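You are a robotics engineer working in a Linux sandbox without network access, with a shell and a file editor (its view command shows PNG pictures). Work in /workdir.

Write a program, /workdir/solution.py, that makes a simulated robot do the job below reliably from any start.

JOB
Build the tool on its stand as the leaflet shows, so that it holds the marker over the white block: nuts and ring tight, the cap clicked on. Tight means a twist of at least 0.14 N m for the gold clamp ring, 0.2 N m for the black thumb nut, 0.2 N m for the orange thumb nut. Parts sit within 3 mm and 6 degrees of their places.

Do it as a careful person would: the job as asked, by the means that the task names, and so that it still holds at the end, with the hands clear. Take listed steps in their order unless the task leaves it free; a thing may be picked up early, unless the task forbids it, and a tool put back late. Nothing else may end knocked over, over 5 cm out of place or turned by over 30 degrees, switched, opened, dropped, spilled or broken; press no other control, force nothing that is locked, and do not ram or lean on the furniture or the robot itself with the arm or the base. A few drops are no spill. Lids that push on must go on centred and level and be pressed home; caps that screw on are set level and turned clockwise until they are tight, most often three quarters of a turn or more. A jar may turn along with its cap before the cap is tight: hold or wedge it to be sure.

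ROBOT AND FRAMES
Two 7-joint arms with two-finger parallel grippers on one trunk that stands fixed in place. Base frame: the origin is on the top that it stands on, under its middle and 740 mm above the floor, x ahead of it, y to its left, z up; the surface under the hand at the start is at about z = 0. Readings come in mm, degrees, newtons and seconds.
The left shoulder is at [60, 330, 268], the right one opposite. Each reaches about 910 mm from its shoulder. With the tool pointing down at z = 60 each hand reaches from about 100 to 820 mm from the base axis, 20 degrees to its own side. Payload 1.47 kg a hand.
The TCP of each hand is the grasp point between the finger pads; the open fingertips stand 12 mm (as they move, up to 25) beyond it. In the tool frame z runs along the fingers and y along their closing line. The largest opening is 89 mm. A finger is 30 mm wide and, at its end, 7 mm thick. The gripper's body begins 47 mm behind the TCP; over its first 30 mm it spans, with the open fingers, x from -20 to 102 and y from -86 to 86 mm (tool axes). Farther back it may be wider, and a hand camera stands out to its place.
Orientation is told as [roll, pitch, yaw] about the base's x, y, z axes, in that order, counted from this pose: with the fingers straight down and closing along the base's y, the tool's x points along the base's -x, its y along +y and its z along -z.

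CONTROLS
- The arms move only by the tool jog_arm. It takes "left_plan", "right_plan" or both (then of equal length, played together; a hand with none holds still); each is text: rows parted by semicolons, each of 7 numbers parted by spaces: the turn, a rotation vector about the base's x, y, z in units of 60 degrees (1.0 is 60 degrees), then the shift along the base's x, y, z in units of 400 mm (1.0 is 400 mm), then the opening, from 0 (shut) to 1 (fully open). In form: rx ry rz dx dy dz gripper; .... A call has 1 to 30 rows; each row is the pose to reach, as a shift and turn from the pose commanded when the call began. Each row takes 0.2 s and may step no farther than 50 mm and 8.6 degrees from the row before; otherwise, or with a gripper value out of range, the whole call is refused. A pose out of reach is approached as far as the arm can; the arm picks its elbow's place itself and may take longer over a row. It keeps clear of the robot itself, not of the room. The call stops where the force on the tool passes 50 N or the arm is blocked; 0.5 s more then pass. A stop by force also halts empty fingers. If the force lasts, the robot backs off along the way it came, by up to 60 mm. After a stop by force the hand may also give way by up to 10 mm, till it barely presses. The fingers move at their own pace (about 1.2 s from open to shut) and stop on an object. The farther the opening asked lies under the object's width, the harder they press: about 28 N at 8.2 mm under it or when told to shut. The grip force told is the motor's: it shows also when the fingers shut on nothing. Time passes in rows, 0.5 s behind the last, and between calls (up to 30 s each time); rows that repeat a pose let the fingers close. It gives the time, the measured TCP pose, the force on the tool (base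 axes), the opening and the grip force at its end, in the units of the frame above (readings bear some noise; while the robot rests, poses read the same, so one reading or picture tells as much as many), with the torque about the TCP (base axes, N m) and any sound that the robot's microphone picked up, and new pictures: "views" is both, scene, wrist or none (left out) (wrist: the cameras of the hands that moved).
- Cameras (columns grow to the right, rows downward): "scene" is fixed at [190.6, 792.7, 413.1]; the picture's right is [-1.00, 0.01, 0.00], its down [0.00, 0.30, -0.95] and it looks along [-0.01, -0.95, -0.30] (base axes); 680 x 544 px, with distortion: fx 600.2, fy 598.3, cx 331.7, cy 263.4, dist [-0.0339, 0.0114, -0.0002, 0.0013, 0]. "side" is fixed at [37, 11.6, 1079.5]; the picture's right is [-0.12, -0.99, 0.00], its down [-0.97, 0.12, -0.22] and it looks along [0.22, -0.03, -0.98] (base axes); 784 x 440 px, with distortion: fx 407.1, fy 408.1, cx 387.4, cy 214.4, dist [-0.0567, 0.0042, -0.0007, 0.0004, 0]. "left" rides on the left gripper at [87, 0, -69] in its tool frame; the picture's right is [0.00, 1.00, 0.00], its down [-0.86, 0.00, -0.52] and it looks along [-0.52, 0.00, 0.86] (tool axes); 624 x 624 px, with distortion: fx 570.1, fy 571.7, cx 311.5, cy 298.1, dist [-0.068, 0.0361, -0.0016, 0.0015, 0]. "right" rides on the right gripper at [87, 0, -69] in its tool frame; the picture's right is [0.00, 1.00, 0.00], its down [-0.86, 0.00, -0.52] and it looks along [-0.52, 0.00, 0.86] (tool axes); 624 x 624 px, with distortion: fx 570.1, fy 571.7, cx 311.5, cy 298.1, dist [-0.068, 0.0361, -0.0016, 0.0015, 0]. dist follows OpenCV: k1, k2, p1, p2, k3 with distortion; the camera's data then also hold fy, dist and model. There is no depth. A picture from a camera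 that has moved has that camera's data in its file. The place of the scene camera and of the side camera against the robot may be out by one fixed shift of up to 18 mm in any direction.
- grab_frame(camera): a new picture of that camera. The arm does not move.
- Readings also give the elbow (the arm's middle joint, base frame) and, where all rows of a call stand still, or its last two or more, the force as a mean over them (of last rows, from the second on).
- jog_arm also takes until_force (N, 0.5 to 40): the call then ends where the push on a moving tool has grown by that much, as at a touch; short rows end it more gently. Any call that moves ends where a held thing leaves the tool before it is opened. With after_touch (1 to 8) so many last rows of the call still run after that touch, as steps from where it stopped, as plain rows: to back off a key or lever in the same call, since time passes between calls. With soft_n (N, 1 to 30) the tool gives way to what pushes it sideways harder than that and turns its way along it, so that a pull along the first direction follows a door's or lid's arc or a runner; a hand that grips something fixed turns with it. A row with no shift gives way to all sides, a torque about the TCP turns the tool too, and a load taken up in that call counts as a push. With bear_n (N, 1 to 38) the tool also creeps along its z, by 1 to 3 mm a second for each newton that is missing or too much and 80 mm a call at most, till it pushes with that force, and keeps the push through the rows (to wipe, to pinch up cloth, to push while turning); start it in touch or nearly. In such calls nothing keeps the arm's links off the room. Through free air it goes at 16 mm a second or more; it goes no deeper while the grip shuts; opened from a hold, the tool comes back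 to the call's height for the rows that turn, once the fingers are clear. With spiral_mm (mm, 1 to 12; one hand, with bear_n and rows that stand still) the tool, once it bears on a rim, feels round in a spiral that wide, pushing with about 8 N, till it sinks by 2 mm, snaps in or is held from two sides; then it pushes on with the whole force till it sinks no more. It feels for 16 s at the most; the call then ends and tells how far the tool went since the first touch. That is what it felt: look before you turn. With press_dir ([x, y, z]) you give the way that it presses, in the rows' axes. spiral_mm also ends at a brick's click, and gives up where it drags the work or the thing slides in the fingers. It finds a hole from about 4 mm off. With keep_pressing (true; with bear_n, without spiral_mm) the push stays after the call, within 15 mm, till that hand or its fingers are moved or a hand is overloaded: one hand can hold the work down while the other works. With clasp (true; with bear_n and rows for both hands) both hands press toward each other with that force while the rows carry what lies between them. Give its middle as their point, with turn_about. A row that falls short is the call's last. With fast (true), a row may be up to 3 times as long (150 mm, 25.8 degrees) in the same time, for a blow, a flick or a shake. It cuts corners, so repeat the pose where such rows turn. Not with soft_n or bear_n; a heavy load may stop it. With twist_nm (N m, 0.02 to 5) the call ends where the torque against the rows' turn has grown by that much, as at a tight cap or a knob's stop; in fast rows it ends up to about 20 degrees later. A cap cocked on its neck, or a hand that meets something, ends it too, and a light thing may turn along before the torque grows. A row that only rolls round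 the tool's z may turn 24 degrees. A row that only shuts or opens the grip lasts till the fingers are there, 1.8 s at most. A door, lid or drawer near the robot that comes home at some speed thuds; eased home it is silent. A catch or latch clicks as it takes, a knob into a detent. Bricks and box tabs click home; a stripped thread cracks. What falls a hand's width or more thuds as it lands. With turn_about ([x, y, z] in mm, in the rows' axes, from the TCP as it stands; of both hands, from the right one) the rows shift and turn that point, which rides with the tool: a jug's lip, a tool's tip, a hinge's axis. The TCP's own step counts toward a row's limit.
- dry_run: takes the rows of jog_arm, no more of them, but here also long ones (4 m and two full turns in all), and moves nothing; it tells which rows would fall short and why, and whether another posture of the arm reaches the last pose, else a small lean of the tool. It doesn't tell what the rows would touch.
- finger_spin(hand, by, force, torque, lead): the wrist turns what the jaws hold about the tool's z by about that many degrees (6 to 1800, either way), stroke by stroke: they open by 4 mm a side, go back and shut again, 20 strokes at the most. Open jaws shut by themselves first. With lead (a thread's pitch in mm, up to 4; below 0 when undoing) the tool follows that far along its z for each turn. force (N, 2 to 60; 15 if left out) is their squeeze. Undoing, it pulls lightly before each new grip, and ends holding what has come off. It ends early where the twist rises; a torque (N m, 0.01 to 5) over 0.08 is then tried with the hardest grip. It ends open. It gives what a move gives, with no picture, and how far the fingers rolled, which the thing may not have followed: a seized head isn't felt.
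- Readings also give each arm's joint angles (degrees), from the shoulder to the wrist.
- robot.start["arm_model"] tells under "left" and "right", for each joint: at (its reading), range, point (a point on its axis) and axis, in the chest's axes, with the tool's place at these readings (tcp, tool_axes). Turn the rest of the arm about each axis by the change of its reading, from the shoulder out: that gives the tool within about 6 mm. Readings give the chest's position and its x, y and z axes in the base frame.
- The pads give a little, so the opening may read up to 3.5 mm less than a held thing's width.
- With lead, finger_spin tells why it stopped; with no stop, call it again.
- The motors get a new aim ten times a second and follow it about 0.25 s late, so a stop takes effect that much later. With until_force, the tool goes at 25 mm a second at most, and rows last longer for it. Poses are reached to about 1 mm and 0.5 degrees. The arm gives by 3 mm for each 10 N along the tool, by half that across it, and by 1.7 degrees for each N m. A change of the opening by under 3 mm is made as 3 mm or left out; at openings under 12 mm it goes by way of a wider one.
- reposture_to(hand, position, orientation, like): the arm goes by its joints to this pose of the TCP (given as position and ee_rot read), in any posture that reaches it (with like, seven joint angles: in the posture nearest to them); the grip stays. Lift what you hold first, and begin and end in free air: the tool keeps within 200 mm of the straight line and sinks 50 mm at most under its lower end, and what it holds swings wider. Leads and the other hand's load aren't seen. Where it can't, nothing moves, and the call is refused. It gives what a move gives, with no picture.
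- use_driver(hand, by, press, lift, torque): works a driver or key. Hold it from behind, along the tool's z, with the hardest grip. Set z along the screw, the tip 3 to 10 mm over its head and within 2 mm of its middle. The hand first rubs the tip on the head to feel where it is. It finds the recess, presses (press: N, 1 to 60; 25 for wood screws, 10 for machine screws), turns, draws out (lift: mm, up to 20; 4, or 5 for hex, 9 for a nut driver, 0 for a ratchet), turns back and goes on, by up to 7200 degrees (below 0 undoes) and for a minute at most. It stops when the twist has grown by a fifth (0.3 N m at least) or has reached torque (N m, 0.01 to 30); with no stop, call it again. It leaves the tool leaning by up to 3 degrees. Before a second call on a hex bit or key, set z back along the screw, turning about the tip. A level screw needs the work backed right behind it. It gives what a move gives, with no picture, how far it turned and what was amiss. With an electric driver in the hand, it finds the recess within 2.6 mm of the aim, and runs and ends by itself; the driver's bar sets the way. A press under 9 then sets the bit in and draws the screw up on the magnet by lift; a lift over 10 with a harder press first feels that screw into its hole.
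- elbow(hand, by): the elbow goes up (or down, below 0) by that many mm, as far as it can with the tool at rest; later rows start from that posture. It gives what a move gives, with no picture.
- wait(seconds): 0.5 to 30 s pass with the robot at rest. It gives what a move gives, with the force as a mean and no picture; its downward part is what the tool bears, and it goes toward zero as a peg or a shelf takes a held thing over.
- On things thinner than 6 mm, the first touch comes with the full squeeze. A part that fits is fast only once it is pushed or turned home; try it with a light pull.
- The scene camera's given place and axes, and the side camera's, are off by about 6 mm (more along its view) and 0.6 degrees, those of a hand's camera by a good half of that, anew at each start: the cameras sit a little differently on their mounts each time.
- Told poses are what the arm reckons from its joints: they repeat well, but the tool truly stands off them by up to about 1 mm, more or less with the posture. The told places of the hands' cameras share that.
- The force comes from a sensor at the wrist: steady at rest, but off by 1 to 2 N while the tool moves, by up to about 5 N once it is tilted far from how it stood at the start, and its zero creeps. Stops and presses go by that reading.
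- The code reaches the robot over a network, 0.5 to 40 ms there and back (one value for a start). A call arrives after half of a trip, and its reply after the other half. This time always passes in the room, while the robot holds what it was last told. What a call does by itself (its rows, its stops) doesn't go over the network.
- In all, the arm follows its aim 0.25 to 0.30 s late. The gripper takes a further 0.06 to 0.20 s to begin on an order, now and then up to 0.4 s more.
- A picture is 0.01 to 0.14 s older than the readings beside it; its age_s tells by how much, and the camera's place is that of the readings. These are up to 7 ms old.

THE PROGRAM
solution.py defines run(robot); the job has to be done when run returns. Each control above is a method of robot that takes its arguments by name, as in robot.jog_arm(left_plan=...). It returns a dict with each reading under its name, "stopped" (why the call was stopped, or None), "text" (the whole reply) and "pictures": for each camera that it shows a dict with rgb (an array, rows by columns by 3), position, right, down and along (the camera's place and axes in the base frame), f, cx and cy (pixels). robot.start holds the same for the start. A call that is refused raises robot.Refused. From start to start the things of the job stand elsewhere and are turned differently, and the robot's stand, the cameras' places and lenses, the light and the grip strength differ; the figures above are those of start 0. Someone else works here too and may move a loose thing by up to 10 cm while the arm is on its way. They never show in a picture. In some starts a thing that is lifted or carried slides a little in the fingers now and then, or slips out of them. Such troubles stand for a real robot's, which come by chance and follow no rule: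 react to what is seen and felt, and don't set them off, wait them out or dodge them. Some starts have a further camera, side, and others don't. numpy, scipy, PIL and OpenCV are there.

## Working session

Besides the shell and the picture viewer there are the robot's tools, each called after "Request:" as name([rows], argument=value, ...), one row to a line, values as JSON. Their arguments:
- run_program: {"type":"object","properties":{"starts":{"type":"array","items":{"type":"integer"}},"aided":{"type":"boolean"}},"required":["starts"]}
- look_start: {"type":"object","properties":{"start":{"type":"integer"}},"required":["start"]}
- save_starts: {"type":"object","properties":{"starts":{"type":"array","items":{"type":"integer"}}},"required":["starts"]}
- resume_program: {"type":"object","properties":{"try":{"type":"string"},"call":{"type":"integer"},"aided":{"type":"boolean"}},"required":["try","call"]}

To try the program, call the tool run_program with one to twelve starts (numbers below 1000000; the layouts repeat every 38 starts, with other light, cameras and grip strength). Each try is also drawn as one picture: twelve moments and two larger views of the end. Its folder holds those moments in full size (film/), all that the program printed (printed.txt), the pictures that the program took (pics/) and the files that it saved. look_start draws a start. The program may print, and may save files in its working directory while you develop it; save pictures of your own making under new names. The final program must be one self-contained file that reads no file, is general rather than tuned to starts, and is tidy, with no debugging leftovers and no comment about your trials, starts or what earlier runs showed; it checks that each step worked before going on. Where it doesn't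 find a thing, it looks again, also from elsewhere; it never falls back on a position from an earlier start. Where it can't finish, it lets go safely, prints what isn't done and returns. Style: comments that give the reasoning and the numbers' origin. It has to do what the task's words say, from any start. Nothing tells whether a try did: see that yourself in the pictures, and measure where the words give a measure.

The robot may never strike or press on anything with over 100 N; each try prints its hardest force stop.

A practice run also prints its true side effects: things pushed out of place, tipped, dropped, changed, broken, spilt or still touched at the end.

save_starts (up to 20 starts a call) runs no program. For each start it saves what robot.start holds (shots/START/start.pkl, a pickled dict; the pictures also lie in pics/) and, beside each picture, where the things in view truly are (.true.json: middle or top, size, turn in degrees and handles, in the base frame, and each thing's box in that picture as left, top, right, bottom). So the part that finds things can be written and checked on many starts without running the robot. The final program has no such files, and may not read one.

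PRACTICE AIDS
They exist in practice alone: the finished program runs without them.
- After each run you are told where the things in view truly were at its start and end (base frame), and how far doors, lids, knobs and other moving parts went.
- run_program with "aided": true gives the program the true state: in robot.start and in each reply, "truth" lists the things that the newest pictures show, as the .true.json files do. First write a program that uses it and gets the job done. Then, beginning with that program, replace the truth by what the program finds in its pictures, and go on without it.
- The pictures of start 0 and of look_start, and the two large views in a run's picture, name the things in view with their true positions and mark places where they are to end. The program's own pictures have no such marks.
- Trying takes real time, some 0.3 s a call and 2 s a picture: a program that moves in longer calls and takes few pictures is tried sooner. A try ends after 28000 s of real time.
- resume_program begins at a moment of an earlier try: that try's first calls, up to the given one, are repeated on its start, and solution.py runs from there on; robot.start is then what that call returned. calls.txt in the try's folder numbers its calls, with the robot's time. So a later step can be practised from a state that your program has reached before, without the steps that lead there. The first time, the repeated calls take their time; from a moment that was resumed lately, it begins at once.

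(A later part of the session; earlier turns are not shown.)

```bash
cd /workdir; cat src/c_vision.py src/d_arm.py
```

```text
# ---------------------------------------------------------------- pictures

# The hand camera's told place in the tool frame; its columns are right, down and along.
CAMERA = np.array([[0, -0.85514, -0.5184, 87], [1, 0, 0, 0], [0, -0.5184, 0.85514, -69], [0, 0, 0, 1.0]])


class View:
    """A hand camera's picture. hand.mount corrects the camera's told place."""

    def __init__(self, picture, hand, opening):
        self.hand, self.opening = hand, opening
        self.rgb = np.asarray(picture["rgb"])
        self.told = np.eye(4)
        self.told[:3, :3] = Rotation.from_matrix(
            np.c_[picture["right"], picture["down"], picture["along"]]).as_matrix()
        self.told[:3, 3] = picture["position"]
        self.tool = self.told @ inverse(CAMERA)
        self.focal = np.array([picture["f"], picture.get("fy", picture["f"])])
        self.centre = np.array([picture["cx"], picture["cy"]])
        self.dist = np.array(picture.get("dist", np.zeros(5)))
        self.size = np.array(self.rgb.shape[1::-1])

    @property
    def camera(self):
        return self.told @ self.hand.mount

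    @property
    def eye(self):
        return self.camera[:3, 3]

    def project(self, points):
        """Pixels and depths of base-frame points; what is behind or far aside lands off the picture."""
        local = carry(inverse(self.camera), points)
        depth = local[..., 2]
        x, y = (np.clip(local[..., k] / np.maximum(depth, 1), -0.9, 0.9) for k in (0, 1))
        k1, k2, p1, p2 = self.dist[:4]
        r2 = x * x + y * y
        radial = 1 + k1 * r2 + k2 * r2 * r2
        bent = np.stack([x * radial + 2 * p1 * x * y + p2 * (r2 + 2 * x * x),
                         y * radial + p1 * (r2 + 2 * y * y) + 2 * p2 * x * y], -1)
        return np.where(depth[..., None] > 10, bent * self.focal + self.centre, -500), depth

    def inside(self, pixels, border=6):
        return ((pixels > border) & (pixels < self.size - 1 - border)).all(-1)

    def fingers(self):
        """The fingers as solids in the tool frame, a little oversize."""
        grow = np.array([[-1.0, -0.7, -1.0], [1.0, 0.7, 1.0]])
        return [faces_of(list(itertools.product(*(box + grow).T))) for box in hand_boxes(self.opening)[:6]]

    def behind_fingers(self, points):
        to_tool = inverse(self.tool)
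        return blocked(self.fingers, carry(to_tool, points), carry(to_tool, self.eye), 0)

    def open_mask(self):
        """1 where the picture shows the room, 0 on the fingers and just beside them."""
        mask = np.ones(self.rgb.shape[:2], np.uint8)
        for box in hand_boxes(self.opening)[:6]:
            corners = carry(self.tool, list(itertools.product(*box.T)))
            cv2.fillConvexPoly(mask, cv2.convexHull(self.project(corners)[0].astype(np.int32)), 0)
        return cv2.erode(mask, np.ones((25, 25), np.uint8))

    def smooth(self):
        return cv2.GaussianBlur(self.rgb.astype(np.float32), (0, 0), 0.8)

    def slopes(self):
        """Colour steps per pixel across and down, in units of the picture's own grain."""
        slopes = [cv2.Sobel(self.smooth, cv2.CV_32F, dx, 1 - dx) / 8 for dx in (1, 0)]
        grain = max(float(np.median(norm(slopes[0][::3, ::3]))), 0.7)
        return [s / grain for s in slopes]

    def table_colour(self):
        """The table is the large bluish area."""
        pixels = self.smooth[::6, ::6].reshape(-1, 3)
        blueness = (pixels[:, 2] - pixels[:, 0]) / (pixels.sum(1) + 60)
        return np.median(pixels[blueness >= np.percentile(blueness, 70)], 0)

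    def colours(self, points):
        """The colours at those of the points that are in the picture."""
        pixels = self.project(points)[0]
        column, row = pixels[self.inside(pixels, 1)].round().astype(int).T
        return self.smooth[row, column]

    def edge_offsets(self, pixels, normals, reach):
        """For each pixel, how far along its normal the likeliest edge lies, and how clear it is (0 to 1)."""
        steps = np.arange(-reach - 0.5, reach + 0.75, 0.5)
        along = np.c_[-normals[:, 1], normals[:, 0]]
        rise = sideways = 0
        for aside in (-1.5, 0, 1.5):
            grid = (pixels[:, None] + steps[:, None] * normals[:, None] + aside * along[:, None]).astype(np.float32)
            dx, dy = (cv2.remap(s, grid, None, cv2.INTER_CUBIC) / 3 for s in self.slopes)
            rise = rise + dx * normals[:, None, :1] + dy * normals[:, None, 1:]
            sideways = sideways + dx * along[:, None, :1] + dy * along[:, None, 1:]
        rise, sideways = norm(rise), norm(sideways)
        inner = rise[:, 1:-1]
        peaks = (inner >= rise[:, :-2]) & (inner > rise[:, 2:]) & (sideways[:, 1:-1] < 0.5 * inner + 0.7)
        merit = peaks * np.sqrt(inner) * np.exp(-0.75 * (steps[1:-1] / reach) ** 2)
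        row, best = np.arange(len(pixels)), merit.argmax(1)
        before, peak, after = (rise[row, best + k] for k in range(3))
        found = merit[row, best] > 0
        offset = steps[best + 1] + 0.25 * (before - after) / np.minimum(before - 2 * peak + after, -1e-6)
        return np.where(found, offset, 0), found * np.clip((peak - 1.3) / 3, 0, 1)


class Sight:
    """The edges of a shape that a view can show, when the shape stands about at the pose T.

    others are (shape, pose) pairs that may stand in the way.
    """

    def __init__(self, view, shape, T, others=()):
        self.view = view
        points = shape.outline(carry(inverse(T), view.eye))
        world = carry(T, points)
        pixels, depth = view.project(world)
        free = ~blocked(shape.solids, points, carry(inverse(T), view.eye))
        keep = free & view.inside(pixels)
        keep[keep] = ~view.behind_fingers(world[keep])
        for other, there in others:
            back = inverse(there)
            keep[keep] = ~blocked(other.solids, carry(back, world[keep]), carry(back, view.eye), -0.7)
        # An edge counts by its length in the picture, up to 2.5 pixels for each point.
        step = norm(view.project(world + 0.1 * shape.edges[:, 3:6] @ T[:3, :3].T)[0] - pixels) * 10
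        keep &= step > 0.25 * view.focal[0] / np.maximum(depth, 1)
        self.points, self.tangents = points[keep], shape.edges[keep, 3:6]
        self.weight = (shape.edges[:, 7] * np.minimum(step * shape.gap / 2.5, 1))[keep]
        self.share = shape.edges[keep, 7].sum() / max(shape.edges[free, 7].sum(), 1e-9)

    def measure(self, T, reach):
        world = carry(T, self.points)
        pixels, depth = self.view.project(world)
        tangent = self.view.project(world + 0.1 * self.tangents @ T[:3, :3].T)[0] - pixels
        normals = np.c_[-tangent[:, 1], tangent[:, 0]] / np.maximum(norm(tangent), 1e-9)[:, None]
        return (world, pixels, depth, normals) + self.view.edge_offsets(pixels, normals, reach)

    def equations(self, T, centre, reach):
        """Normal equations for the twist about the centre that lays the edges on the picture's."""
        if len(self.points) < 6:
            return np.zeros((6, 6)), np.zeros(6)
        world, pixels, depth, normals, offset, clear = self.measure(T, reach)
        view = self.view
        scaled = normals * view.focal
        push = np.c_[scaled, -(normals * (pixels - view.centre)).sum(1)] / depth[:, None] @ view.camera[:3, :3].T
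        jacobian = np.c_[push, np.cross(world - centre, push)]
        weight = self.weight * clear / (1 + (offset / (0.4 * reach)) ** 2) ** 2
        return jacobian.T @ (jacobian * weight[:, None]), jacobian.T @ (weight * offset)

    def backing(self, T, reach=2):
        """The weight of those edges that the picture bears out."""
        if len(self.points) < 6:
            return 0.0
        offset, clear = self.measure(T, reach)[4:]
        return float(self.weight @ (np.minimum(2 * clear, 1) * (np.abs(offset) < 0.6 * reach)))

    def support(self, T):
        return self.backing(T) / (self.weight.sum() + 1e-9)


ON_TABLE = (20, 20, 0.01, 0.005, 0.005, 20)      # how far a standing thing's pose is free: mm, then degrees


def fit(view, shape, T, free=ON_TABLE, reaches=(6, 4, 3, 2, 2), others=(), axes=None, riders=()):
    """Lay the shape on the edges in the view. Returns its pose and the edges' support (0 to 1).

    free is the spread expected about T, in the base's axes or in the given ones. The search
    along each edge's normal narrows by the reaches (pixels). riders are (shape, pose) pairs
    that move with the shape.
    """
    centre = carry(T, shape.middle)
    frame = np.kron(np.eye(2), np.eye(3) if axes is None else axes[:3, :3])
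    prior = frame @ np.diag(np.r_[free[:3], np.radians(free[3:])] ** -2.0) @ frame.T
    group, moved, sights = [(shape, T), *riders], np.zeros(6), []
    for turn, reach in enumerate(reaches):
        if turn % 2 == 0:
            sights = [Sight(view, *member, [*others, *group[:k], *group[k + 1:]]) for k, member in enumerate(group)]
        for _ in range(2):
            A, b = prior.copy(), -prior @ moved
            for sight, (_, at) in zip(sights, group):
                more_A, more_b = sight.equations(at, centre + moved[:3], reach)
                A, b = A + more_A, b + more_b
            step = np.linalg.solve(A, b)
            group = [(member, twisted(at, step, centre + moved[:3])) for member, at in group]
            moved += step
    supports = [sight.support(at) for sight, (_, at) in zip(sights, group)]
    return group[0][1], float(np.average(supports, weights=[sight.weight.sum() + 1e-9 for sight in sights]))


def edge_field(image, blur):
    """Edge directions as complex numbers of twice their angle: length 1 on a clear edge, 0 on none."""
    image = cv2.GaussianBlur(np.sqrt(image + 8), (0, 0), 0.7)
    dx, dy = cv2.Sobel(image, cv2.CV_32F, 1, 0), cv2.Sobel(image, cv2.CV_32F, 0, 1)
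    real, imaginary = (dx * dx - dy * dy).sum(2), 2 * (dx * dy).sum(2)
    power = np.hypot(real, imaginary)
    # Only the crest of an edge counts, so that a strong edge is no wider than a faint one.
    scale = 1 / (cv2.dilate(power, np.ones((3, 3), np.uint8)) + max(12 * np.median(power[power > 0]), 1.5))
    return cv2.GaussianBlur(real * scale, (0, 0), blur) + 1j * cv2.GaussianBlur(imaginary * scale, (0, 0), blur)


# For the search, each kind's top face: its height, the grid's pitch, and the turns to try.
TOP_FACES = {"stand": (12, 3.0, np.arange(-111, -68, 1.5)), "rack": (20, 2.5, np.arange(-150, -29, 2.5)),
             "easel": (3, 3.0, np.arange(-12, 13, 1.5)), "spool": (70, 4.0, [0]),
             "mount": (24.3, 1.5, [0]), "block": (35, 2.0, np.arange(0, 180, 6)),
             "post": (75, 1.0, np.arange(0, 90, 9)), "body": (13.8, 2.0, np.arange(0, 180, 4)),
             "black nut": (14.5, 1.0, [0]), "orange nut": (14.5, 1.0, [0]), "ring": (15, 1.0, [0]),
             "carriage": (29.7, 1.5, np.arange(0, 360, 7.5)), "plate": (11.9, 1.5, np.arange(0, 90, 6))}
# The turns that look alike to that search; the whole model then tells them apart.
LOOK_ALIKE = {"mount": range(0, 180, 20), "block": (0, 180), "body": (0, 180), "plate": (0, 90, 180, 270)}


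def top_face(kind):
    """The level edges of the top face, about their own middle; and that middle."""
    edges = SHAPES[kind].edges
    slack = 6 if kind == "block" else 1
    edges = edges[(np.abs(edges[:, 2] - TOP_FACES[kind][0]) < slack) & (np.abs(edges[:, 5]) < 0.5)]
    if kind == "mount":
        edges = edges[norm(edges[:, :2]) > 20]
    middle = (edges[:, :2].min(0) + edges[:, :2].max(0)) / 2
    return edges[:, :2] - middle, np.arctan2(edges[:, 4], edges[:, 3]), middle


def candidates(view, kind, around, radius, count):
    """The likeliest poses of a standing thing: its top face is slid over a plan of the picture."""
    height, pitch, yaws = TOP_FACES[kind]
    points, angles, middle = top_face(kind)
    size = fft.next_fast_len(int(2 * (radius + norm(points).max() + norm(middle)) / pitch))
    axis = (np.arange(size) - size // 2) * pitch
    x, y = np.meshgrid(around[0] + axis, around[1] + axis)
    pixels, depth = view.project(np.stack([x, y, np.full_like(x, height)], -1))
    pixels = pixels.astype(np.float32)
    valid = cv2.remap(view.open_mask, pixels, None, cv2.INTER_NEAREST) * (depth < 750)
    if valid.sum() < 50:
        return []
    coarse = pitch * view.focal[0] / np.median(depth[valid > 0])
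    source = cv2.GaussianBlur(view.smooth, (0, 0), 0.35 * coarse) if coarse > 1.3 else view.smooth
    plan = cv2.remap(source, pixels, None, cv2.INTER_LINEAR, borderMode=cv2.BORDER_REPLICATE)
    field = edge_field(plan * valid[..., None].astype(np.float32), 0.9)
    spectrum = fft.fft2((field * cv2.erode(valid, np.ones((9, 9), np.uint8))).astype(np.complex64))
    best, best_yaw = np.full((size, size), -1, np.float32), np.zeros((size, size))
    for yaw in yaws:
        column, row = (points @ pose(yaw=yaw)[:2, :2].T / pitch).round().astype(int).T
        stamp = np.zeros((size, size), np.complex64)
        np.add.at(stamp, (row, column), -np.exp(2j * (angles + np.radians(yaw))) / len(points))
        score = fft.ifft2(spectrum * fft.fft2(stamp).conj()).real
        best_yaw[score > best] = yaw
        best = np.maximum(best, score)
    apart = 2 * int(9 / pitch) + 1
    peak = (best == cv2.dilate(best, np.ones((apart, apart), np.uint8))) & (best > 0.13)
    rows, columns = np.nonzero(peak & (np.hypot(x - around[0], y - around[1]) < radius + norm(middle)))
    order = np.argsort(-best[rows, columns])[:count]
    return [[pose(x[r, c], y[r, c], 0, best_yaw[r, c] + alike) @ pose(*-middle) for alike in LOOK_ALIKE.get(kind, (0,))]
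            for r, c in zip(rows[order], columns[order])]


def patch(x0, x1, y0, y1, z):
    return np.array([(x, y, z) for x in np.linspace(x0, x1, 5) for y in np.linspace(y0, y1, 5)])


# Spots on each kind that show its own colour from above.
SWATCHES = {"stand": patch(-30, 60, -25, 45, 12), "rack": patch(-105, 60, 15, 25, 20), "mount": hoop(19, 24.3),
            "easel": patch(3, 5, -200, 200, 10), "spool": hoop(70, 70),
            "block": patch(-25, 10, -15, 15, 38), "post": hoop(5.3, 75), "body": patch(-75, -40, -12, 12, 13.8),
            "black nut": hoop(8, 15), "orange nut": hoop(8, 15), "ring": hoop(9.6, 15),
            "carriage": patch(-33, -18, -7, 7, 29.7), "plate": patch(-3, 18, -8, 8, 11.9)}


def right_colour(view, kind, T):
    """Whether the thing's colour fits its kind. Shares of red, green and blue bear any light."""
    colours = view.colours(carry(T, SWATCHES[kind]))
    if len(colours) < 5:
        return False
    red, green, blue = colour = np.median(colours, 0) + 3
    light = colour.sum() / view.table_colour.sum()
    warm = np.log(red / blue) - np.log(view.table_colour[0] / view.table_colour[2])
    if kind == "orange nut":
        return red > 1.55 * green and red > 2 * blue
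    if kind == "ring":
        return green > 1.5 * blue and 0.95 * green < red < 1.55 * green
    if kind == "plate":
        return green > 1.35 * red and green > blue
    if kind == "rack":
        return red > 1.1 * green > 1.2 * blue
    grey = colour.max() < 1.45 * colour.min() and warm > 0.08
    return grey and (light < 0.75 if kind in ("black nut", "mount", "spool") else light > 0.45)


def striped_end(view, T):
    """How much redder the block is near its +x end than near the other."""
    def redness(sign):
        colours = view.colours(carry(T, [(sign * x, y, 39) for x in np.arange(16, 29) for y in (-8, 0, 8)]))
        return np.mean(colours[:, 0] / (colours[:, 1] + 5)) if len(colours) else 1.0
    return redness(1) - redness(-1)


def ends_on_table(view, T):
    """Whether paper gives way to table at each lower corner of the easel that is in view, and one is."""
    def blueness(x, y, z):
        points = carry(T, [(x, y, z)])
        colours = view.colours(points[~view.behind_fingers(points)]) + 3
        return np.log(colours[0, 2] / colours[0, 0] * view.table_colour[0] / view.table_colour[2]) if len(colours) else None
    corners = [(blueness(5, 200 * side, 12), blueness(12, 232 * side, 0)) for side in (-1, 1)]
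    return (any(None not in corner for corner in corners)
            and all((paper is None or paper < -0.1) and (table is None or table > -0.12) for paper, table in corners))


def search(view, kind, around, radius, count=4, others=()):
    """The standing things of one kind in a view, best first, as (support, pose)."""
    shape, found = SHAPES[kind], []
    for turns in candidates(view, kind, around, radius, count):
        if not any(right_colour(view, kind, T) for T in turns):
            continue
        if kind == "block":
            turns = [max(turns, key=lambda T: striped_end(view, T))]
        if kind == "easel":     # only its lower edge was matched, and that slides along itself
            slides = [turns[0] @ pose(y=y) for y in range(-240, 241, 8)]
            turns = sorted((T for T in slides if ends_on_table(view, T)),
                           key=lambda T: -Sight(view, shape, T).backing(T, 5))[:2]
            if not turns:
                continue
        # The search is good to about 3 mm, which is more pixels in a near picture.
        reach = int(np.clip(3 * view.focal[0] / norm(turns[0][:3, 3] - view.eye), 4, 10))
        tries = [fit(view, shape, T, reaches=(reach, 3), others=others) for T in turns]
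        T, support = fit(view, shape, max(tries, key=lambda t: t[1])[0], reaches=(3, 2, 2), others=others)
        if kind == "block" and striped_end(view, T) < 0.08:
            continue
        if right_colour(view, kind, T):
            found.append((support * min(1.0, 0.4 + Sight(view, shape, T).share), T))
    return sorted(found, key=lambda f: -f[0])


# ---------------------------------------------------------------- arm kinematics

def turning(axis, angles):
    """Rotation matrices about one axis, for an array of angles in radians."""
    K = np.cross(np.eye(3), axis)
    angles = np.asarray(angles)[..., None, None]
    return np.eye(3) + np.sin(angles) * K + (1 - np.cos(angles)) * (K @ K)


def apply(matrices, vectors):
    return (matrices @ vectors[..., None])[..., 0]


def turn_onto(axis, p, q):
    """The angle about the axis that turns p toward q."""
    return np.arctan2((np.cross(axis, p) * q).sum(-1), (p * q).sum(-1) - (p @ axis) * (q @ axis))


def turns_giving(axis, p, q, product):
    """The two angles about the axis at which p, once turned, has this dot product with q (nan if none)."""
    size = norm(np.cross(axis, p)) * norm(np.cross(axis, q))
    cosine = (product - (p @ axis) * (q @ axis)) / np.maximum(size, 1e-9)
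    spread = np.arccos(np.where(np.abs(cosine) <= 1.001, np.clip(cosine, -1, 1), np.nan))
    return turn_onto(axis, p, q) + np.multiply.outer((-1, 1), spread)


class Arm:
    """One arm's joints, as robot.start["arm_model"] tells them."""

    def __init__(self, model, chest):
        self.at, self.limits = np.array(model["at"]), np.array(model["range"])
        self.axes = np.array(model["axis"]) @ chest[:3, :3].T
        self.axes /= norm(self.axes)[:, None]
        self.points = carry(chest, model["point"])
        home = np.eye(4)
        home[:3, :3] = Rotation.from_matrix(np.transpose(model["tool_axes"])).as_matrix()
        home[:3, 3] = model["tcp"]
        self.home = chest @ home
        self.shoulder, upper, elbow, wrist, _, flange = self.points[1:]
        knuckle = flange - 97 * self.home[:3, 2]
        # Balls round the links: the joint that each rides behind, its middle and its radius.
        housing = self.shoulder + 65 * self.axes[1] * self.axes[0, 2]
        balls = ([(1, p, 55) for p in (housing, housing + 0.3 * (upper - self.shoulder))]
                 + [(2, p, 58) for p in np.linspace(self.shoulder, upper, 5)[1:]] + [(3, elbow, 75)]
                 + [(3, p, r) for p, r in zip(np.linspace(elbow, wrist, 7)[1:], (85, 75, 62, 55, 55, 58))]
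                 + [(5, knuckle, 52), (5, flange, 45)])
        self.ball_joint, self.ball_middle, self.ball_radius = (np.array(column) for column in zip(*balls))

    def links(self, joints):
        """How each link has moved from the model's own posture, for an array of postures."""
        angles = np.radians(joints - self.at)
        moves, total = [], np.eye(4)
        for k in range(7):
            step = np.zeros(angles.shape[:-1] + (4, 4))
            step[..., :3, :3] = turning(self.axes[k], angles[..., k])
            step[..., :3, 3] = self.points[k] - step[..., :3, :3] @ self.points[k]
            step[..., 3, 3] = 1
            total = total @ step
            moves.append(total)
        return np.stack(moves, -3)

    def tool(self, joints):
        return self.links(joints)[..., 6, :, :] @ self.home

    def balls(self, joints):
        moves = self.links(joints)[..., self.ball_joint, :, :]
        return apply(moves[..., :3, :3], self.ball_middle) + moves[..., :3, 3]

    def postures(self, T):
        """All postures that reach a tool pose, 2 degrees inside the limits.

        Joint 7 is stepped through, beginning where the arm lies in one upright
        plane. For each step the others follow in closed form, as the axes of
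        joints 1 to 3 meet in the shoulder and those of 5 and 6 in the wrist.
        """
        a, shoulder, elbow, wrist = self.axes, self.shoulder, self.points[3], self.points[4]
        G = T @ inverse(self.home)
        outward = G[:3, :3].T @ ((T[:3, 3] - shoulder) * (1, 1, 0))
        t7 = np.pi / 2 - turn_onto(a[6], a[5], outward) + np.radians(np.arange(0, 360, 6.0))
        back = turning(a[6], -t7)
        R = G[:3, :3] @ back
        span = carry(G, back @ (wrist - self.points[6]) + self.points[6]) - shoulder
        forearm, upper = wrist - elbow, shoulder - elbow
        t4 = turns_giving(a[3], forearm, upper, (forearm @ forearm + upper @ upper - norm(span) ** 2) / 2)
        span4, span6 = forearm - turning(a[3], -t4) @ upper, apply(R.swapaxes(-1, -2), span)
        t6 = turns_giving(a[5], span6, a[4], span4 @ a[4])
        t5 = turn_onto(a[4], apply(turning(a[5], t6), span6), span4)
        R3 = R @ (turning(a[3], t4) @ turning(a[4], t5) @ turning(a[5], t6)).swapaxes(-1, -2)
        t2 = turns_giving(a[1], a[2], a[0], R3 @ a[2] @ a[0])
        t1 = turn_onto(a[0], turning(a[1], t2) @ a[2], R3 @ a[2])
        rest = (turning(a[0], t1) @ turning(a[1], t2)).swapaxes(-1, -2) @ R3
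        t3 = turn_onto(a[2], a[3], rest @ a[3])
        joints = np.degrees(np.stack(np.broadcast_arrays(t1, t2, t3, t4, t5, t6, t7), -1)).reshape(-1, 7) + self.at
        middle = self.limits.mean(1)
        joints = wrap(joints[~np.isnan(joints).any(1)] - middle) + middle
        return joints[self.slack(joints).min(1) > 2]

    def slack(self, joints):
        return np.minimum(joints - self.limits[:, 0], self.limits[:, 1] - joints)

    def strain(self, joints):
        """Near 0 for an easy posture: elbow up, arm in one plane, no joint near its end."""
        near_end = np.maximum(1 - self.slack(joints) / (20, 20, 20, 14, 20, 20, 25), 0) ** 2
        stretched = np.maximum(1 - (joints[..., 3] - 20) / 25, 0) ** 2     # the arm is straight at about 23 degrees
        return 4 * near_end.sum(-1) + 3 * stretched + ((joints[..., [2, 4]] / 50) ** 2).sum(-1)
```

```bash
cd /workdir; cat src/e_hand.py src/f_survey.py
```

```text
# ---------------------------------------------------------------- clearance and moves

class Thing:
    """A part or a piece of furniture, at the pose where it was last seen."""

    def __init__(self, kind, T):
        self.kind, self.shape, self.pose = kind, SHAPES[kind], T
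        self.placed = False


def ball_skin(count=160):
    z = np.linspace(-1, 1, count)
    angle = np.arange(count) * np.pi * (3 - np.sqrt(5))
    return np.c_[np.sqrt(1 - z * z) * np.cos(angle), np.sqrt(1 - z * z) * np.sin(angle), z]


def box_corners(boxes):
    return np.concatenate([list(itertools.product(*box.T)) for box in boxes])


def box_gap(boxes, T, points):
    """How near the points come to boxes that are given in the frame T (up to 60 mm)."""
    local = carry(inverse(T), points)
    local = local[((local > boxes.min((0, 1)) - 60) & (local < boxes.max((0, 1)) + 60)).all(1)]
    outside = np.maximum(boxes[:, None, 0] - local, local - boxes[:, None, 1]).clip(0)
    return float(np.sqrt((outside * outside).sum(-1).min(initial=3600)))


def swept(boxes, travel):
    """The room that the boxes take when the tool comes in along its z."""
    return boxes - np.array([(0, 0, travel), (0, 0, 0)])


class Surroundings:
    """All that one arm must keep clear of, as points: the things, and the other arm."""

    def __init__(self, hand, skip=()):
        self.hand, other = hand, hand.other
        clouds = [carry(t.pose, t.shape.skin) for t in hand.cell.things if t is not hand.load and t not in skip]
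        clouds += [middle + r * ball_skin() for middle, r in zip(other.arm.balls(other.joints), other.arm.ball_radius)]
        clouds.append(carry(other.pose, box_corners(hand_boxes(other.width))))
        self.points = np.concatenate(clouds)
        self.tree = cKDTree(self.points, balanced_tree=False)

    def gap(self, boxes, T):
        return box_gap(boxes, T, self.points)

    def arm_gap(self, joints):
        """The room round the links from the elbow on; the upper arm only sweeps over its own column."""
        arm = self.hand.arm
        balls = arm.balls(joints)[..., 5:, :]
        distance = np.minimum(self.tree.query(balls, distance_upper_bound=150)[0], balls[..., 2])
        return (distance - arm.ball_radius[5:]).min(-1)

    def tool_gap(self, T, opening):
        """The room round the gripper and its load, the table included."""
        solids = [(hand_boxes(opening), T)]
        if self.hand.load:
            solids.append((self.hand.load.shape.bounds, T @ self.hand.hold))
        return min(min(self.gap(boxes, at), carry(at, box_corners(boxes))[:, 2].min()) for boxes, at in solids)

    def posture(self, poses):
        """The easiest posture at the first pose from which the arm can pass through the rest, and its cost."""
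        arm, later, total = self.hand.arm, None, None
        for T in poses[::-1]:
            joints = arm.postures(T)
            joints = joints[np.argsort(arm.strain(joints))[:30]]
            if not len(joints):
                return np.inf, None
            gap = self.arm_gap(joints)
            cost = (arm.strain(joints) + np.where(gap > 5, (1 - gap / 50).clip(0) * 3, np.inf)) / len(poses)
            if later is not None:
                change = np.abs(joints[:, None] - later)
                cost += (total + (change[..., [0, 2, 4]].max(-1) / 30) ** 2
                         + np.where(change.max(-1) > 110, np.inf, 0)).min(1)
            later, total = joints, cost
        return float(total.min()), later[total.argmin()]


def between(A, B, count):
    """Poses on the straight way from A to B, in count steps."""
    twist = np.r_[B[:3, 3] - A[:3, 3], np.radians(turn_between(A, B))]
    return [twisted(A, twist * k / count, A[:3, 3]) for k in range(1, count + 1)]


class Hand:
    """One arm with its gripper and camera."""

    def __init__(self, cell, side):
        self.cell, self.side = cell, side
        chest = pose(*cell.readings["chest position"])
        chest[:3, :3] = np.transpose(cell.readings["chest axes"])
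        self.arm = Arm(cell.readings["arm_model"][side], chest)
        self.mount, self.calibrated = np.eye(4), False
        self.opening = FULL_OPENING     # as last asked; 0 when it grips
        self.load = self.hold = None    # what it holds, and that thing's pose in the tool frame

    def reading(self, name):
        return np.array(self.cell.readings[f"{self.side}_{name}"], float)

    @property
    def other(self):
        return self.cell.hands[self is self.cell.hands[0]]

    @property
    def pose(self):
        return pose(*self.reading("position"), *self.reading("ee_rot")[::-1]) @ DOWN

    @property
    def joints(self):
        return self.reading("joint angles")

    @property
    def width(self):
        return float(self.reading("grip_width"))

    def look(self):
        picture = self.cell.call("grab_frame", camera=self.side)["pictures"][self.side]
        return View(picture, self, self.width)

    def plan(self, rows):
        """jog_arm's text for (pose, opening) rows. They count from the measured pose, which mends any lag."""
        here = self.pose
        numbers = [np.r_[turn_between(here, T) / 60, (T[:3, 3] - here[:3, 3]) / 400, min(opening / FULL_OPENING, 1)]
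                   for T, opening in rows]
        return {f"{self.side}_plan": "; ".join(" ".join(f"{n:.6f}" for n in row) for row in numbers)}

    def jog(self, rows, **options):
        reply = self.cell.call("jog_arm", views="none", **self.plan(rows), **options)
        self.opening = rows[-1][1]
        return reply["stopped"]

    def rows(self, stops, step):
        """Poses on the straight ways from stop to stop; a row may turn by 8.6 degrees at most."""
        poses = [self.pose]
        for T in stops:
            count = max(norm(T[:3, 3] - poses[-1][:3, 3]) / step, norm(turn_between(poses[-1], T)) / 8)
            poses += between(poses[-1], T, int(np.clip(np.ceil(count), 1, 28)))
        return poses[1:]

    def move(self, T, opening=None, step=40.0):
        """Go straight to T through free air, and settle there."""
        opening = self.opening if opening is None else opening
        stopped = self.jog([(P, opening) for P in self.rows([T], step) + [T]])
        if stopped or norm(self.pose[:3, 3] - T[:3, 3]) > 5:
            raise Trouble(f"the {self.side} hand did not get through: {stopped or 'out of reach'}")

    def settle(self, T):
        """Poses are reached to about 1 mm; a second or third small move takes out most of that."""
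        for _ in range(3):
            if norm(self.pose[:3, 3] - T[:3, 3]) < 0.2 and norm(turn_between(self.pose, T)) < 0.2:
                break
            self.move(T)

    def feel(self, stops, force, step=4.0):
        """Go through the stops until the push has grown by the force. Returns whether it touched."""
        return bool(self.jog([(P, self.opening) for P in self.rows(stops, step)], until_force=force))

    def set_fingers(self, opening):
        self.jog([(self.pose, opening)] * 2)

    def can_follow(self, poses):
        """Whether the robot's own solver gets through these poses from here."""
        reply = self.cell.call("dry_run", **self.plan([(T, self.opening) for T in poses]))
        return not any("short" in key for key in reply)

    def raised(self, T, level):
        """T lifted to a level, and drawn in toward the shoulder where the arm would be too straight."""
        if T[2, 3] >= level - 3:
            return T
        T = shifted(T, z=level - T[2, 3])
        for _ in range(12):
            wrist = carry(T, (0, 0, -247)) - self.arm.shoulder
            if np.hypot(norm(wrist[:2]) - 76, wrist[2]) < 600:
                break
            T = shifted(T, *(-20 * wrist[:2] / norm(wrist[:2])))
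        return T

    def nearest(self, T, joints):
        postures = self.arm.postures(T)
        if not len(postures):
            return None
        return postures[(norm(postures - joints) / 30 + self.arm.strain(postures)).argmin()]

    def route(self, T, joints, around, floor, opening):
        """The lowest clear way to T: up, across by the joints, and down. Returns the postures across.

        A move by the joints may stray a little from the straight joint path, so it gets 30 mm of room.
        """
        arm = self.arm

        def clear(a, b):
            path = np.linspace(a, b, int(np.abs(b - a).max() / 4) + 2)
            return around.arm_gap(path).min() > 5 and all(around.tool_gap(P, opening) > 30 for P in arm.tool(path))

        def passable(A, B):
            least = min(around.tool_gap(A, opening), around.tool_gap(B, opening), 10) - 1
            return all(around.tool_gap(P, opening) >= least for P in between(A, B, 8))

        lowest = max(min(self.pose[2, 3], T[2, 3]), floor)
        for detour, level in itertools.product((False, True), np.arange(lowest, lowest + 420, 40)):
            up, over = self.raised(self.pose, level), self.raised(T, level)
            stops = [self.joints if level - 3 <= self.pose[2, 3] else self.nearest(up, self.joints),
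                     joints if over is T else self.nearest(over, joints)]
            if any(stop is None for stop in stops):
                continue
            if detour:      # by way of an easy posture, 350 mm out from the shoulder
                toward = np.radians(np.mean([stop[0] + stop[2] for stop in stops]) * arm.axes[0, 2])
                spot = arm.shoulder[:2] + 350 * np.array([np.cos(toward), np.sin(toward)])
                stops.insert(1, around.posture([tool_pose((*spot, max(level, 380)), np.degrees(toward) + 180)])[1])
            if (stops[1] is not None and all(clear(a, b) for a, b in zip(stops, stops[1:]))
                    and passable(self.pose, up) and passable(over, T)):
                return up, stops, over
        raise Trouble(f"no clear way for the {self.side} hand")

    def reposture(self, T, joints):
        angles = Rotation.from_matrix((T @ DOWN)[:3, :3]).as_euler("xyz", degrees=True)
        reply = self.cell.call("reposture_to", hand=self.side, position=T[:3, 3].tolist(),
                               orientation=angles.tolist(), like=joints.tolist())
        if reply["stopped"]:
            raise Trouble(f"the {self.side} arm was stopped: {reply['stopped']}")

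    def travel(self, T, joints=None, floor=0.0, opening=None):
        """Go to a pose in free air, in the given posture or else the easiest, crossing no lower than the floor."""
        around = Surroundings(self)
        if joints is None:
            joints = around.posture([T])[1]
            if joints is None:
                raise Trouble(f"out of the {self.side} hand's reach")
        opening = self.opening if opening is None else opening
        up, stops, over = self.route(T, joints, around, floor, max(self.width, opening))
        if norm(up[:3, 3] - self.pose[:3, 3]) > 1:
            self.move(up)
        if abs(opening - self.opening) > 1:
            self.set_fingers(opening)
        # reposture_to wants the tool near the straight line, so a wide swing goes in legs of 70 degrees.
        legs = [q for a, b in zip(stops, stops[1:])
                for q in np.linspace(a, b, int(np.abs(b - a)[:6].max() / 70) + 2)[1:]]
        for q in legs[:-1]:
            self.reposture(self.arm.tool(q), q)
        self.reposture(over, legs[-1])
        if over is not T:
            self.move(T)


class Cell:
    """The robot, its latest readings, and what is known of the bench."""

    def __init__(self, robot):
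        self.robot, self.readings = robot, robot.start
        self.hands = [Hand(self, side) for side in ("left", "right")]
        self.things = [Thing("trunk", pose())]

    def call(self, control, **arguments):
        try:
            reply = getattr(self.robot, control)(**arguments)
        except self.robot.Refused as why:
            raise Trouble(f"{control} was refused: {why}") from why
        if "left_position" in reply:
            self.readings = reply
        return reply

    def all_of(self, kind):
        return [thing for thing in self.things if thing.kind == kind]

    def solids(self, without=()):
        """The things that may hide others in a picture, as (shape, pose) pairs."""
        return [(t.shape, t.pose) for t in self.things if t not in without and t.kind != "walls"]

    def make_way(self, hand, floor=0.0):
        """Park the other hand high up, out on its own side."""
        other = hand.other
        side = np.sign(other.arm.shoulder[1])
        if other.pose[2, 3] > 430 and side * other.pose[1, 3] > 480:
            return
        around = Surroundings(other)
        for azimuth in (85, 70, 55, 40):
            spot = other.arm.shoulder[:2] + carry(pose(yaw=side * azimuth), (270, 0, 0))[:2]
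            T = tool_pose((*spot, 460), side * (azimuth + 110))
            cost, joints = around.posture([T])
            if cost < 1 and around.tool_gap(T, FULL_OPENING) > 45:
                other.travel(T, joints, floor)
                return
        raise Trouble(f"no room to park the {other.side} hand")

# ---------------------------------------------------------------- finding things

ON_BENCH = {"stand": 1, "easel": 1, "rack": 1, "body": 1, "block": 1, "mount": 1, "carriage": 1, "plate": 1,
            "post": 2, "black nut": 2, "orange nut": 1, "ring": 1}
# Where the other parts stand in the rack: along it, and the height of their lower end.
IN_RACK = (("rod", -95, 4), ("rod", -55, 4), ("spring", -20, 20), ("spring", 15, 20), ("cap", 50, 20), ("marker", 90, 23))


def overlap(a, b):
    """Whether two things claim the same room, by more than the 4 mm that a far look may be off."""
    apart = norm(carry(a.pose, a.shape.middle) - carry(b.pose, b.shape.middle))
    if not 22 < apart < 450:
        return apart <= 22
    for outer, inner in ((a, b), (b, a)):
        back = inverse(outer.pose) @ inner.pose
        points = carry(back, np.r_[inner.shape.skin[::3], [inner.shape.middle]])
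        if any((points @ faces[:, :3].T + faces[:, 3]).max(1).min() < -4 for faces in outer.shape.solids):
            return True
    return False


def in_frame(tool, points):
    """Which points a hand's camera would show well: inside the picture, and not near the fingers."""
    local = carry(inverse(tool @ CAMERA), points)
    x, y = local[:, :2].T / np.maximum(local[:, 2], 1)
    return (np.abs(x) < 0.47 - 0.5 * (y - 0.05).clip(0)) & (y > -0.45) & (y < 0.33)


class Survey:
    """Looks over the bench from high up, always from where most of the unseen table shows."""

    HEIGHT = 400.0      # the fingertips stay over 100 mm above the easel, the tallest thing

    def __init__(self, cell):
        self.cell = cell
        self.spots = np.array([(x, y, 10.0) for x in range(-20, 700, 40) for y in range(-960, 961, 40)])
        self.views, self.sightings = [], []

    def on_bench(self, points):
        """The bench reaches 650 mm to each side of the stand; until that is found, the middle is searched."""
        stands = self.cell.all_of("stand")
        x, y = stands[0].pose[:2, 3] if stands else (100, 0)
        return (np.abs(points[:, 1] - y) < (630 if stands else 400)) & (points[:, 0] < x + 380) & (points[:, 0] > -60)

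    def shown(self, tool):
        shown = in_frame(tool, self.spots)
        for thing in self.cell.things:
            if thing.kind in ("trunk", "easel", "spool"):
                back = inverse(thing.pose)
                shown[shown] = ~blocked(thing.shape.solids, carry(back, self.spots[shown]),
                                        carry(back @ tool, CAMERA[:3, 3]), -12)
        return shown

    def next_station(self, hand, looks):
        """The best place for another look by this hand, while its half has table seen fewer times than that."""
        side = np.sign(hand.arm.shoulder[1])
        seen = sum(self.shown(view.tool) * 1 for view in self.views) + np.zeros(len(self.spots))
        wanted = self.on_bench(self.spots) & (side * self.spots[:, 1] > -30) & (seen < looks)
        around = Surroundings(hand)
        stations = [tool_pose((x, side * y, self.HEIGHT), yaw) for x in (260, 350, 440)
                    for y in range(-60, 560, 100) for yaw in range(0, 360, 30)]
        gains = [(self.shown(T) & wanted).sum() for T in stations]
        for k in np.argsort(gains)[::-1]:
            if gains[k] < 4:
                break
            if around.tool_gap(stations[k], FULL_OPENING) > 45 and around.posture([stations[k]])[0] < 1:
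                return stations[k]
        return None

    def study(self, view):
        self.views.append(view)
        ahead = view.eye[:2] + 250 * view.camera[:2, 2] / norm(view.camera[:2, 2])
        self.sightings += [(support, kind, T, view) for kind in TOP_FACES
                           for support, T in search(view, kind, ahead, 330) if support > 0.55]
        self.sort_out()

    def sort_out(self):
        """Keep the best-supported sightings that fit together: no two in one place, none behind the easel."""
        def agreeing(kind, T):
            """The same thing in other views, which are off by up to 12 mm before the cameras are calibrated."""
            best = {}
            for support, other, at, view in self.sightings:
                if other == kind and norm(at[:2, 3] - T[:2, 3]) < 14:
                    best[view] = max(best.get(view, (0,)), (support, *at[:2, 3]))
            return np.array(list(best.values()))

        ranked = []
        for support, kind, T, view in self.sightings:
            same = agreeing(kind, T)
            middle = np.average(same[:, 1:], 0, weights=same[:, 0] - 0.5)
            ranked.append((support + 0.08 * min(len(same) - 1, 2), kind, shifted(T, *(middle - T[:2, 3])), view))
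        order = {"stand": 0, "easel": 1, "spool": 2, "rack": 3}
        ranked.sort(key=lambda r: (order.get(r[1], 4), -r[0]))
        cell = self.cell
        cell.things = cell.all_of("trunk")
        for score, kind, T, view in ranked:
            thing = Thing(kind, T)
            middle = carry(T, [thing.shape.middle])
            stands = cell.all_of("stand")
            if (score < 0.7 or len(cell.all_of(kind)) >= ON_BENCH.get(kind, 2)
                    or not (100 < T[0, 3] < 450 if kind == "stand" else stands and self.on_bench(T[None, :3, 3])[0])
                    or any(overlap(thing, other) for other in cell.things)
                    or any(blocked(e.shape.solids, carry(inverse(e.pose), middle), carry(inverse(e.pose), view.eye), 5)[0]
                           for e in cell.all_of("easel"))):
                continue
            cell.things.append(thing)
        # Until the stand tells where the walls are, they are taken to be as near as the bench allows.
        stands = cell.all_of("stand")
        cell.things.append(Thing("walls", pose(*(stands[0].pose[:2, 3] if stands else (230, 230)))))
        for rack in cell.all_of("rack"):
            cell.things += [Thing(kind, rack.pose @ pose(x, 0, z)) for kind, x, z in IN_RACK]

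    def missing(self):
        return [kind for kind, count in ON_BENCH.items() if len(self.cell.all_of(kind)) < count]

    def run(self):
        self.sort_out()
        for looks, hand in itertools.product((1, 2, 3), self.cell.hands):
            for _ in range(8):
                if looks > 1 and not self.missing():
                    return
                station = self.next_station(hand, looks)
                if station is None:
                    break
                self.cell.make_way(hand, self.HEIGHT)
                hand.travel(station, floor=self.HEIGHT)
                self.study(hand.look())
        if self.missing():
            raise Trouble("not found: " + ", ".join(self.missing()))


def calibrate(hand, views):
    """Find how the camera really sits on the hand, from looks at the stand.

    Three looks that differ only by a turn of the last joint show where the
    tool's axis is; the survey's looks add a baseline. In each look the stand
    is fitted freely, and the mount is what makes these fits agree.
    """
    cell = hand.cell
    stand = cell.all_of("stand")[0]
    around = Surroundings(hand)
    options = []
    for x, z, yaw in itertools.product((-110, -60, 0, 60, 110), (220, 280), (0, 40, 80)):
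        poses = [tool_pose(carry(stand.pose, (x, 0, z)), yaw + turn) for turn in (0, 120, 240)]
        cost, joints = zip(*(around.posture([T]) for T in poses))
        if max(cost) < np.inf and min(around.tool_gap(T, FULL_OPENING) for T in poses) > 35:
            options.append((sum(cost) + abs(x) / 200 + z / 200, sorted(zip(poses, joints), key=lambda p: p[1][6])))
    if not options:
        return
    close = []
    for T, joints in min(options, key=lambda option: option[0])[1]:
        hand.travel(T, joints, opening=FULL_OPENING)
        close.append(hand.look())
    views = close + [view for view in views if view.hand is hand and Sight(view, stand.shape, stand.pose).share > 0.5]
    others = cell.solids(without=[stand])
    # What is expected: the mount within 2 mm and 0.3 degrees; the stand flat on the table.
    prior = np.r_[2, 2, 2, np.radians([0.3] * 3), 20, 20, 0.5, np.radians([0.1, 0.1, 5])] ** -2.0
    total = np.zeros(12)
    for reaches in ((16, 10, 6, 4), (6, 3, 2), (2, 2)):
        A, b = np.diag(prior), -prior * total
        centre = stand.pose[:3, 3]
        for view in views:
            free = ON_TABLE if reaches[0] > 6 else (3, 3, 3, 0.5, 0.5, 0.5)
            T, support = fit(view, stand.shape, stand.pose, free, reaches, others)
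            if support < 0.4:
                continue
            # An edge point is good to about a pixel, as neighbours share their errors. The arm's own reckoning
            # adds 0.1 mm from look to look while only the last joint turns, and 0.5 mm otherwise.
            seen = Sight(view, stand.shape, T, others).equations(T, centre, 2)[0] + np.diag(prior[6:]) * 1e-3
            slip = np.r_[1, 1, 1, np.radians([0.15] * 3)] * (0.1 if any(view is v for v in close) else 0.5)
            weight = np.linalg.inv(np.linalg.inv(seen) + np.diag(slip ** 2))
            R, lever = view.camera[:3, :3], np.cross(np.eye(3), centre - view.eye)
            jacobian = np.c_[np.block([[R, -lever @ R], [0 * R, R]]), -np.eye(6)]
            error = np.r_[T[:3, 3] - centre, np.radians(turn_between(stand.pose, T))]
            A, b = A + jacobian.T @ weight @ jacobian, b - jacobian.T @ weight @ error
        step = np.linalg.solve(A, b)
        total += step
        hand.mount = hand.mount @ twisted(np.eye(4), step[:6], np.zeros(3))
        stand.pose = twisted(stand.pose, step[6:], centre)
    hand.calibrated = True
```

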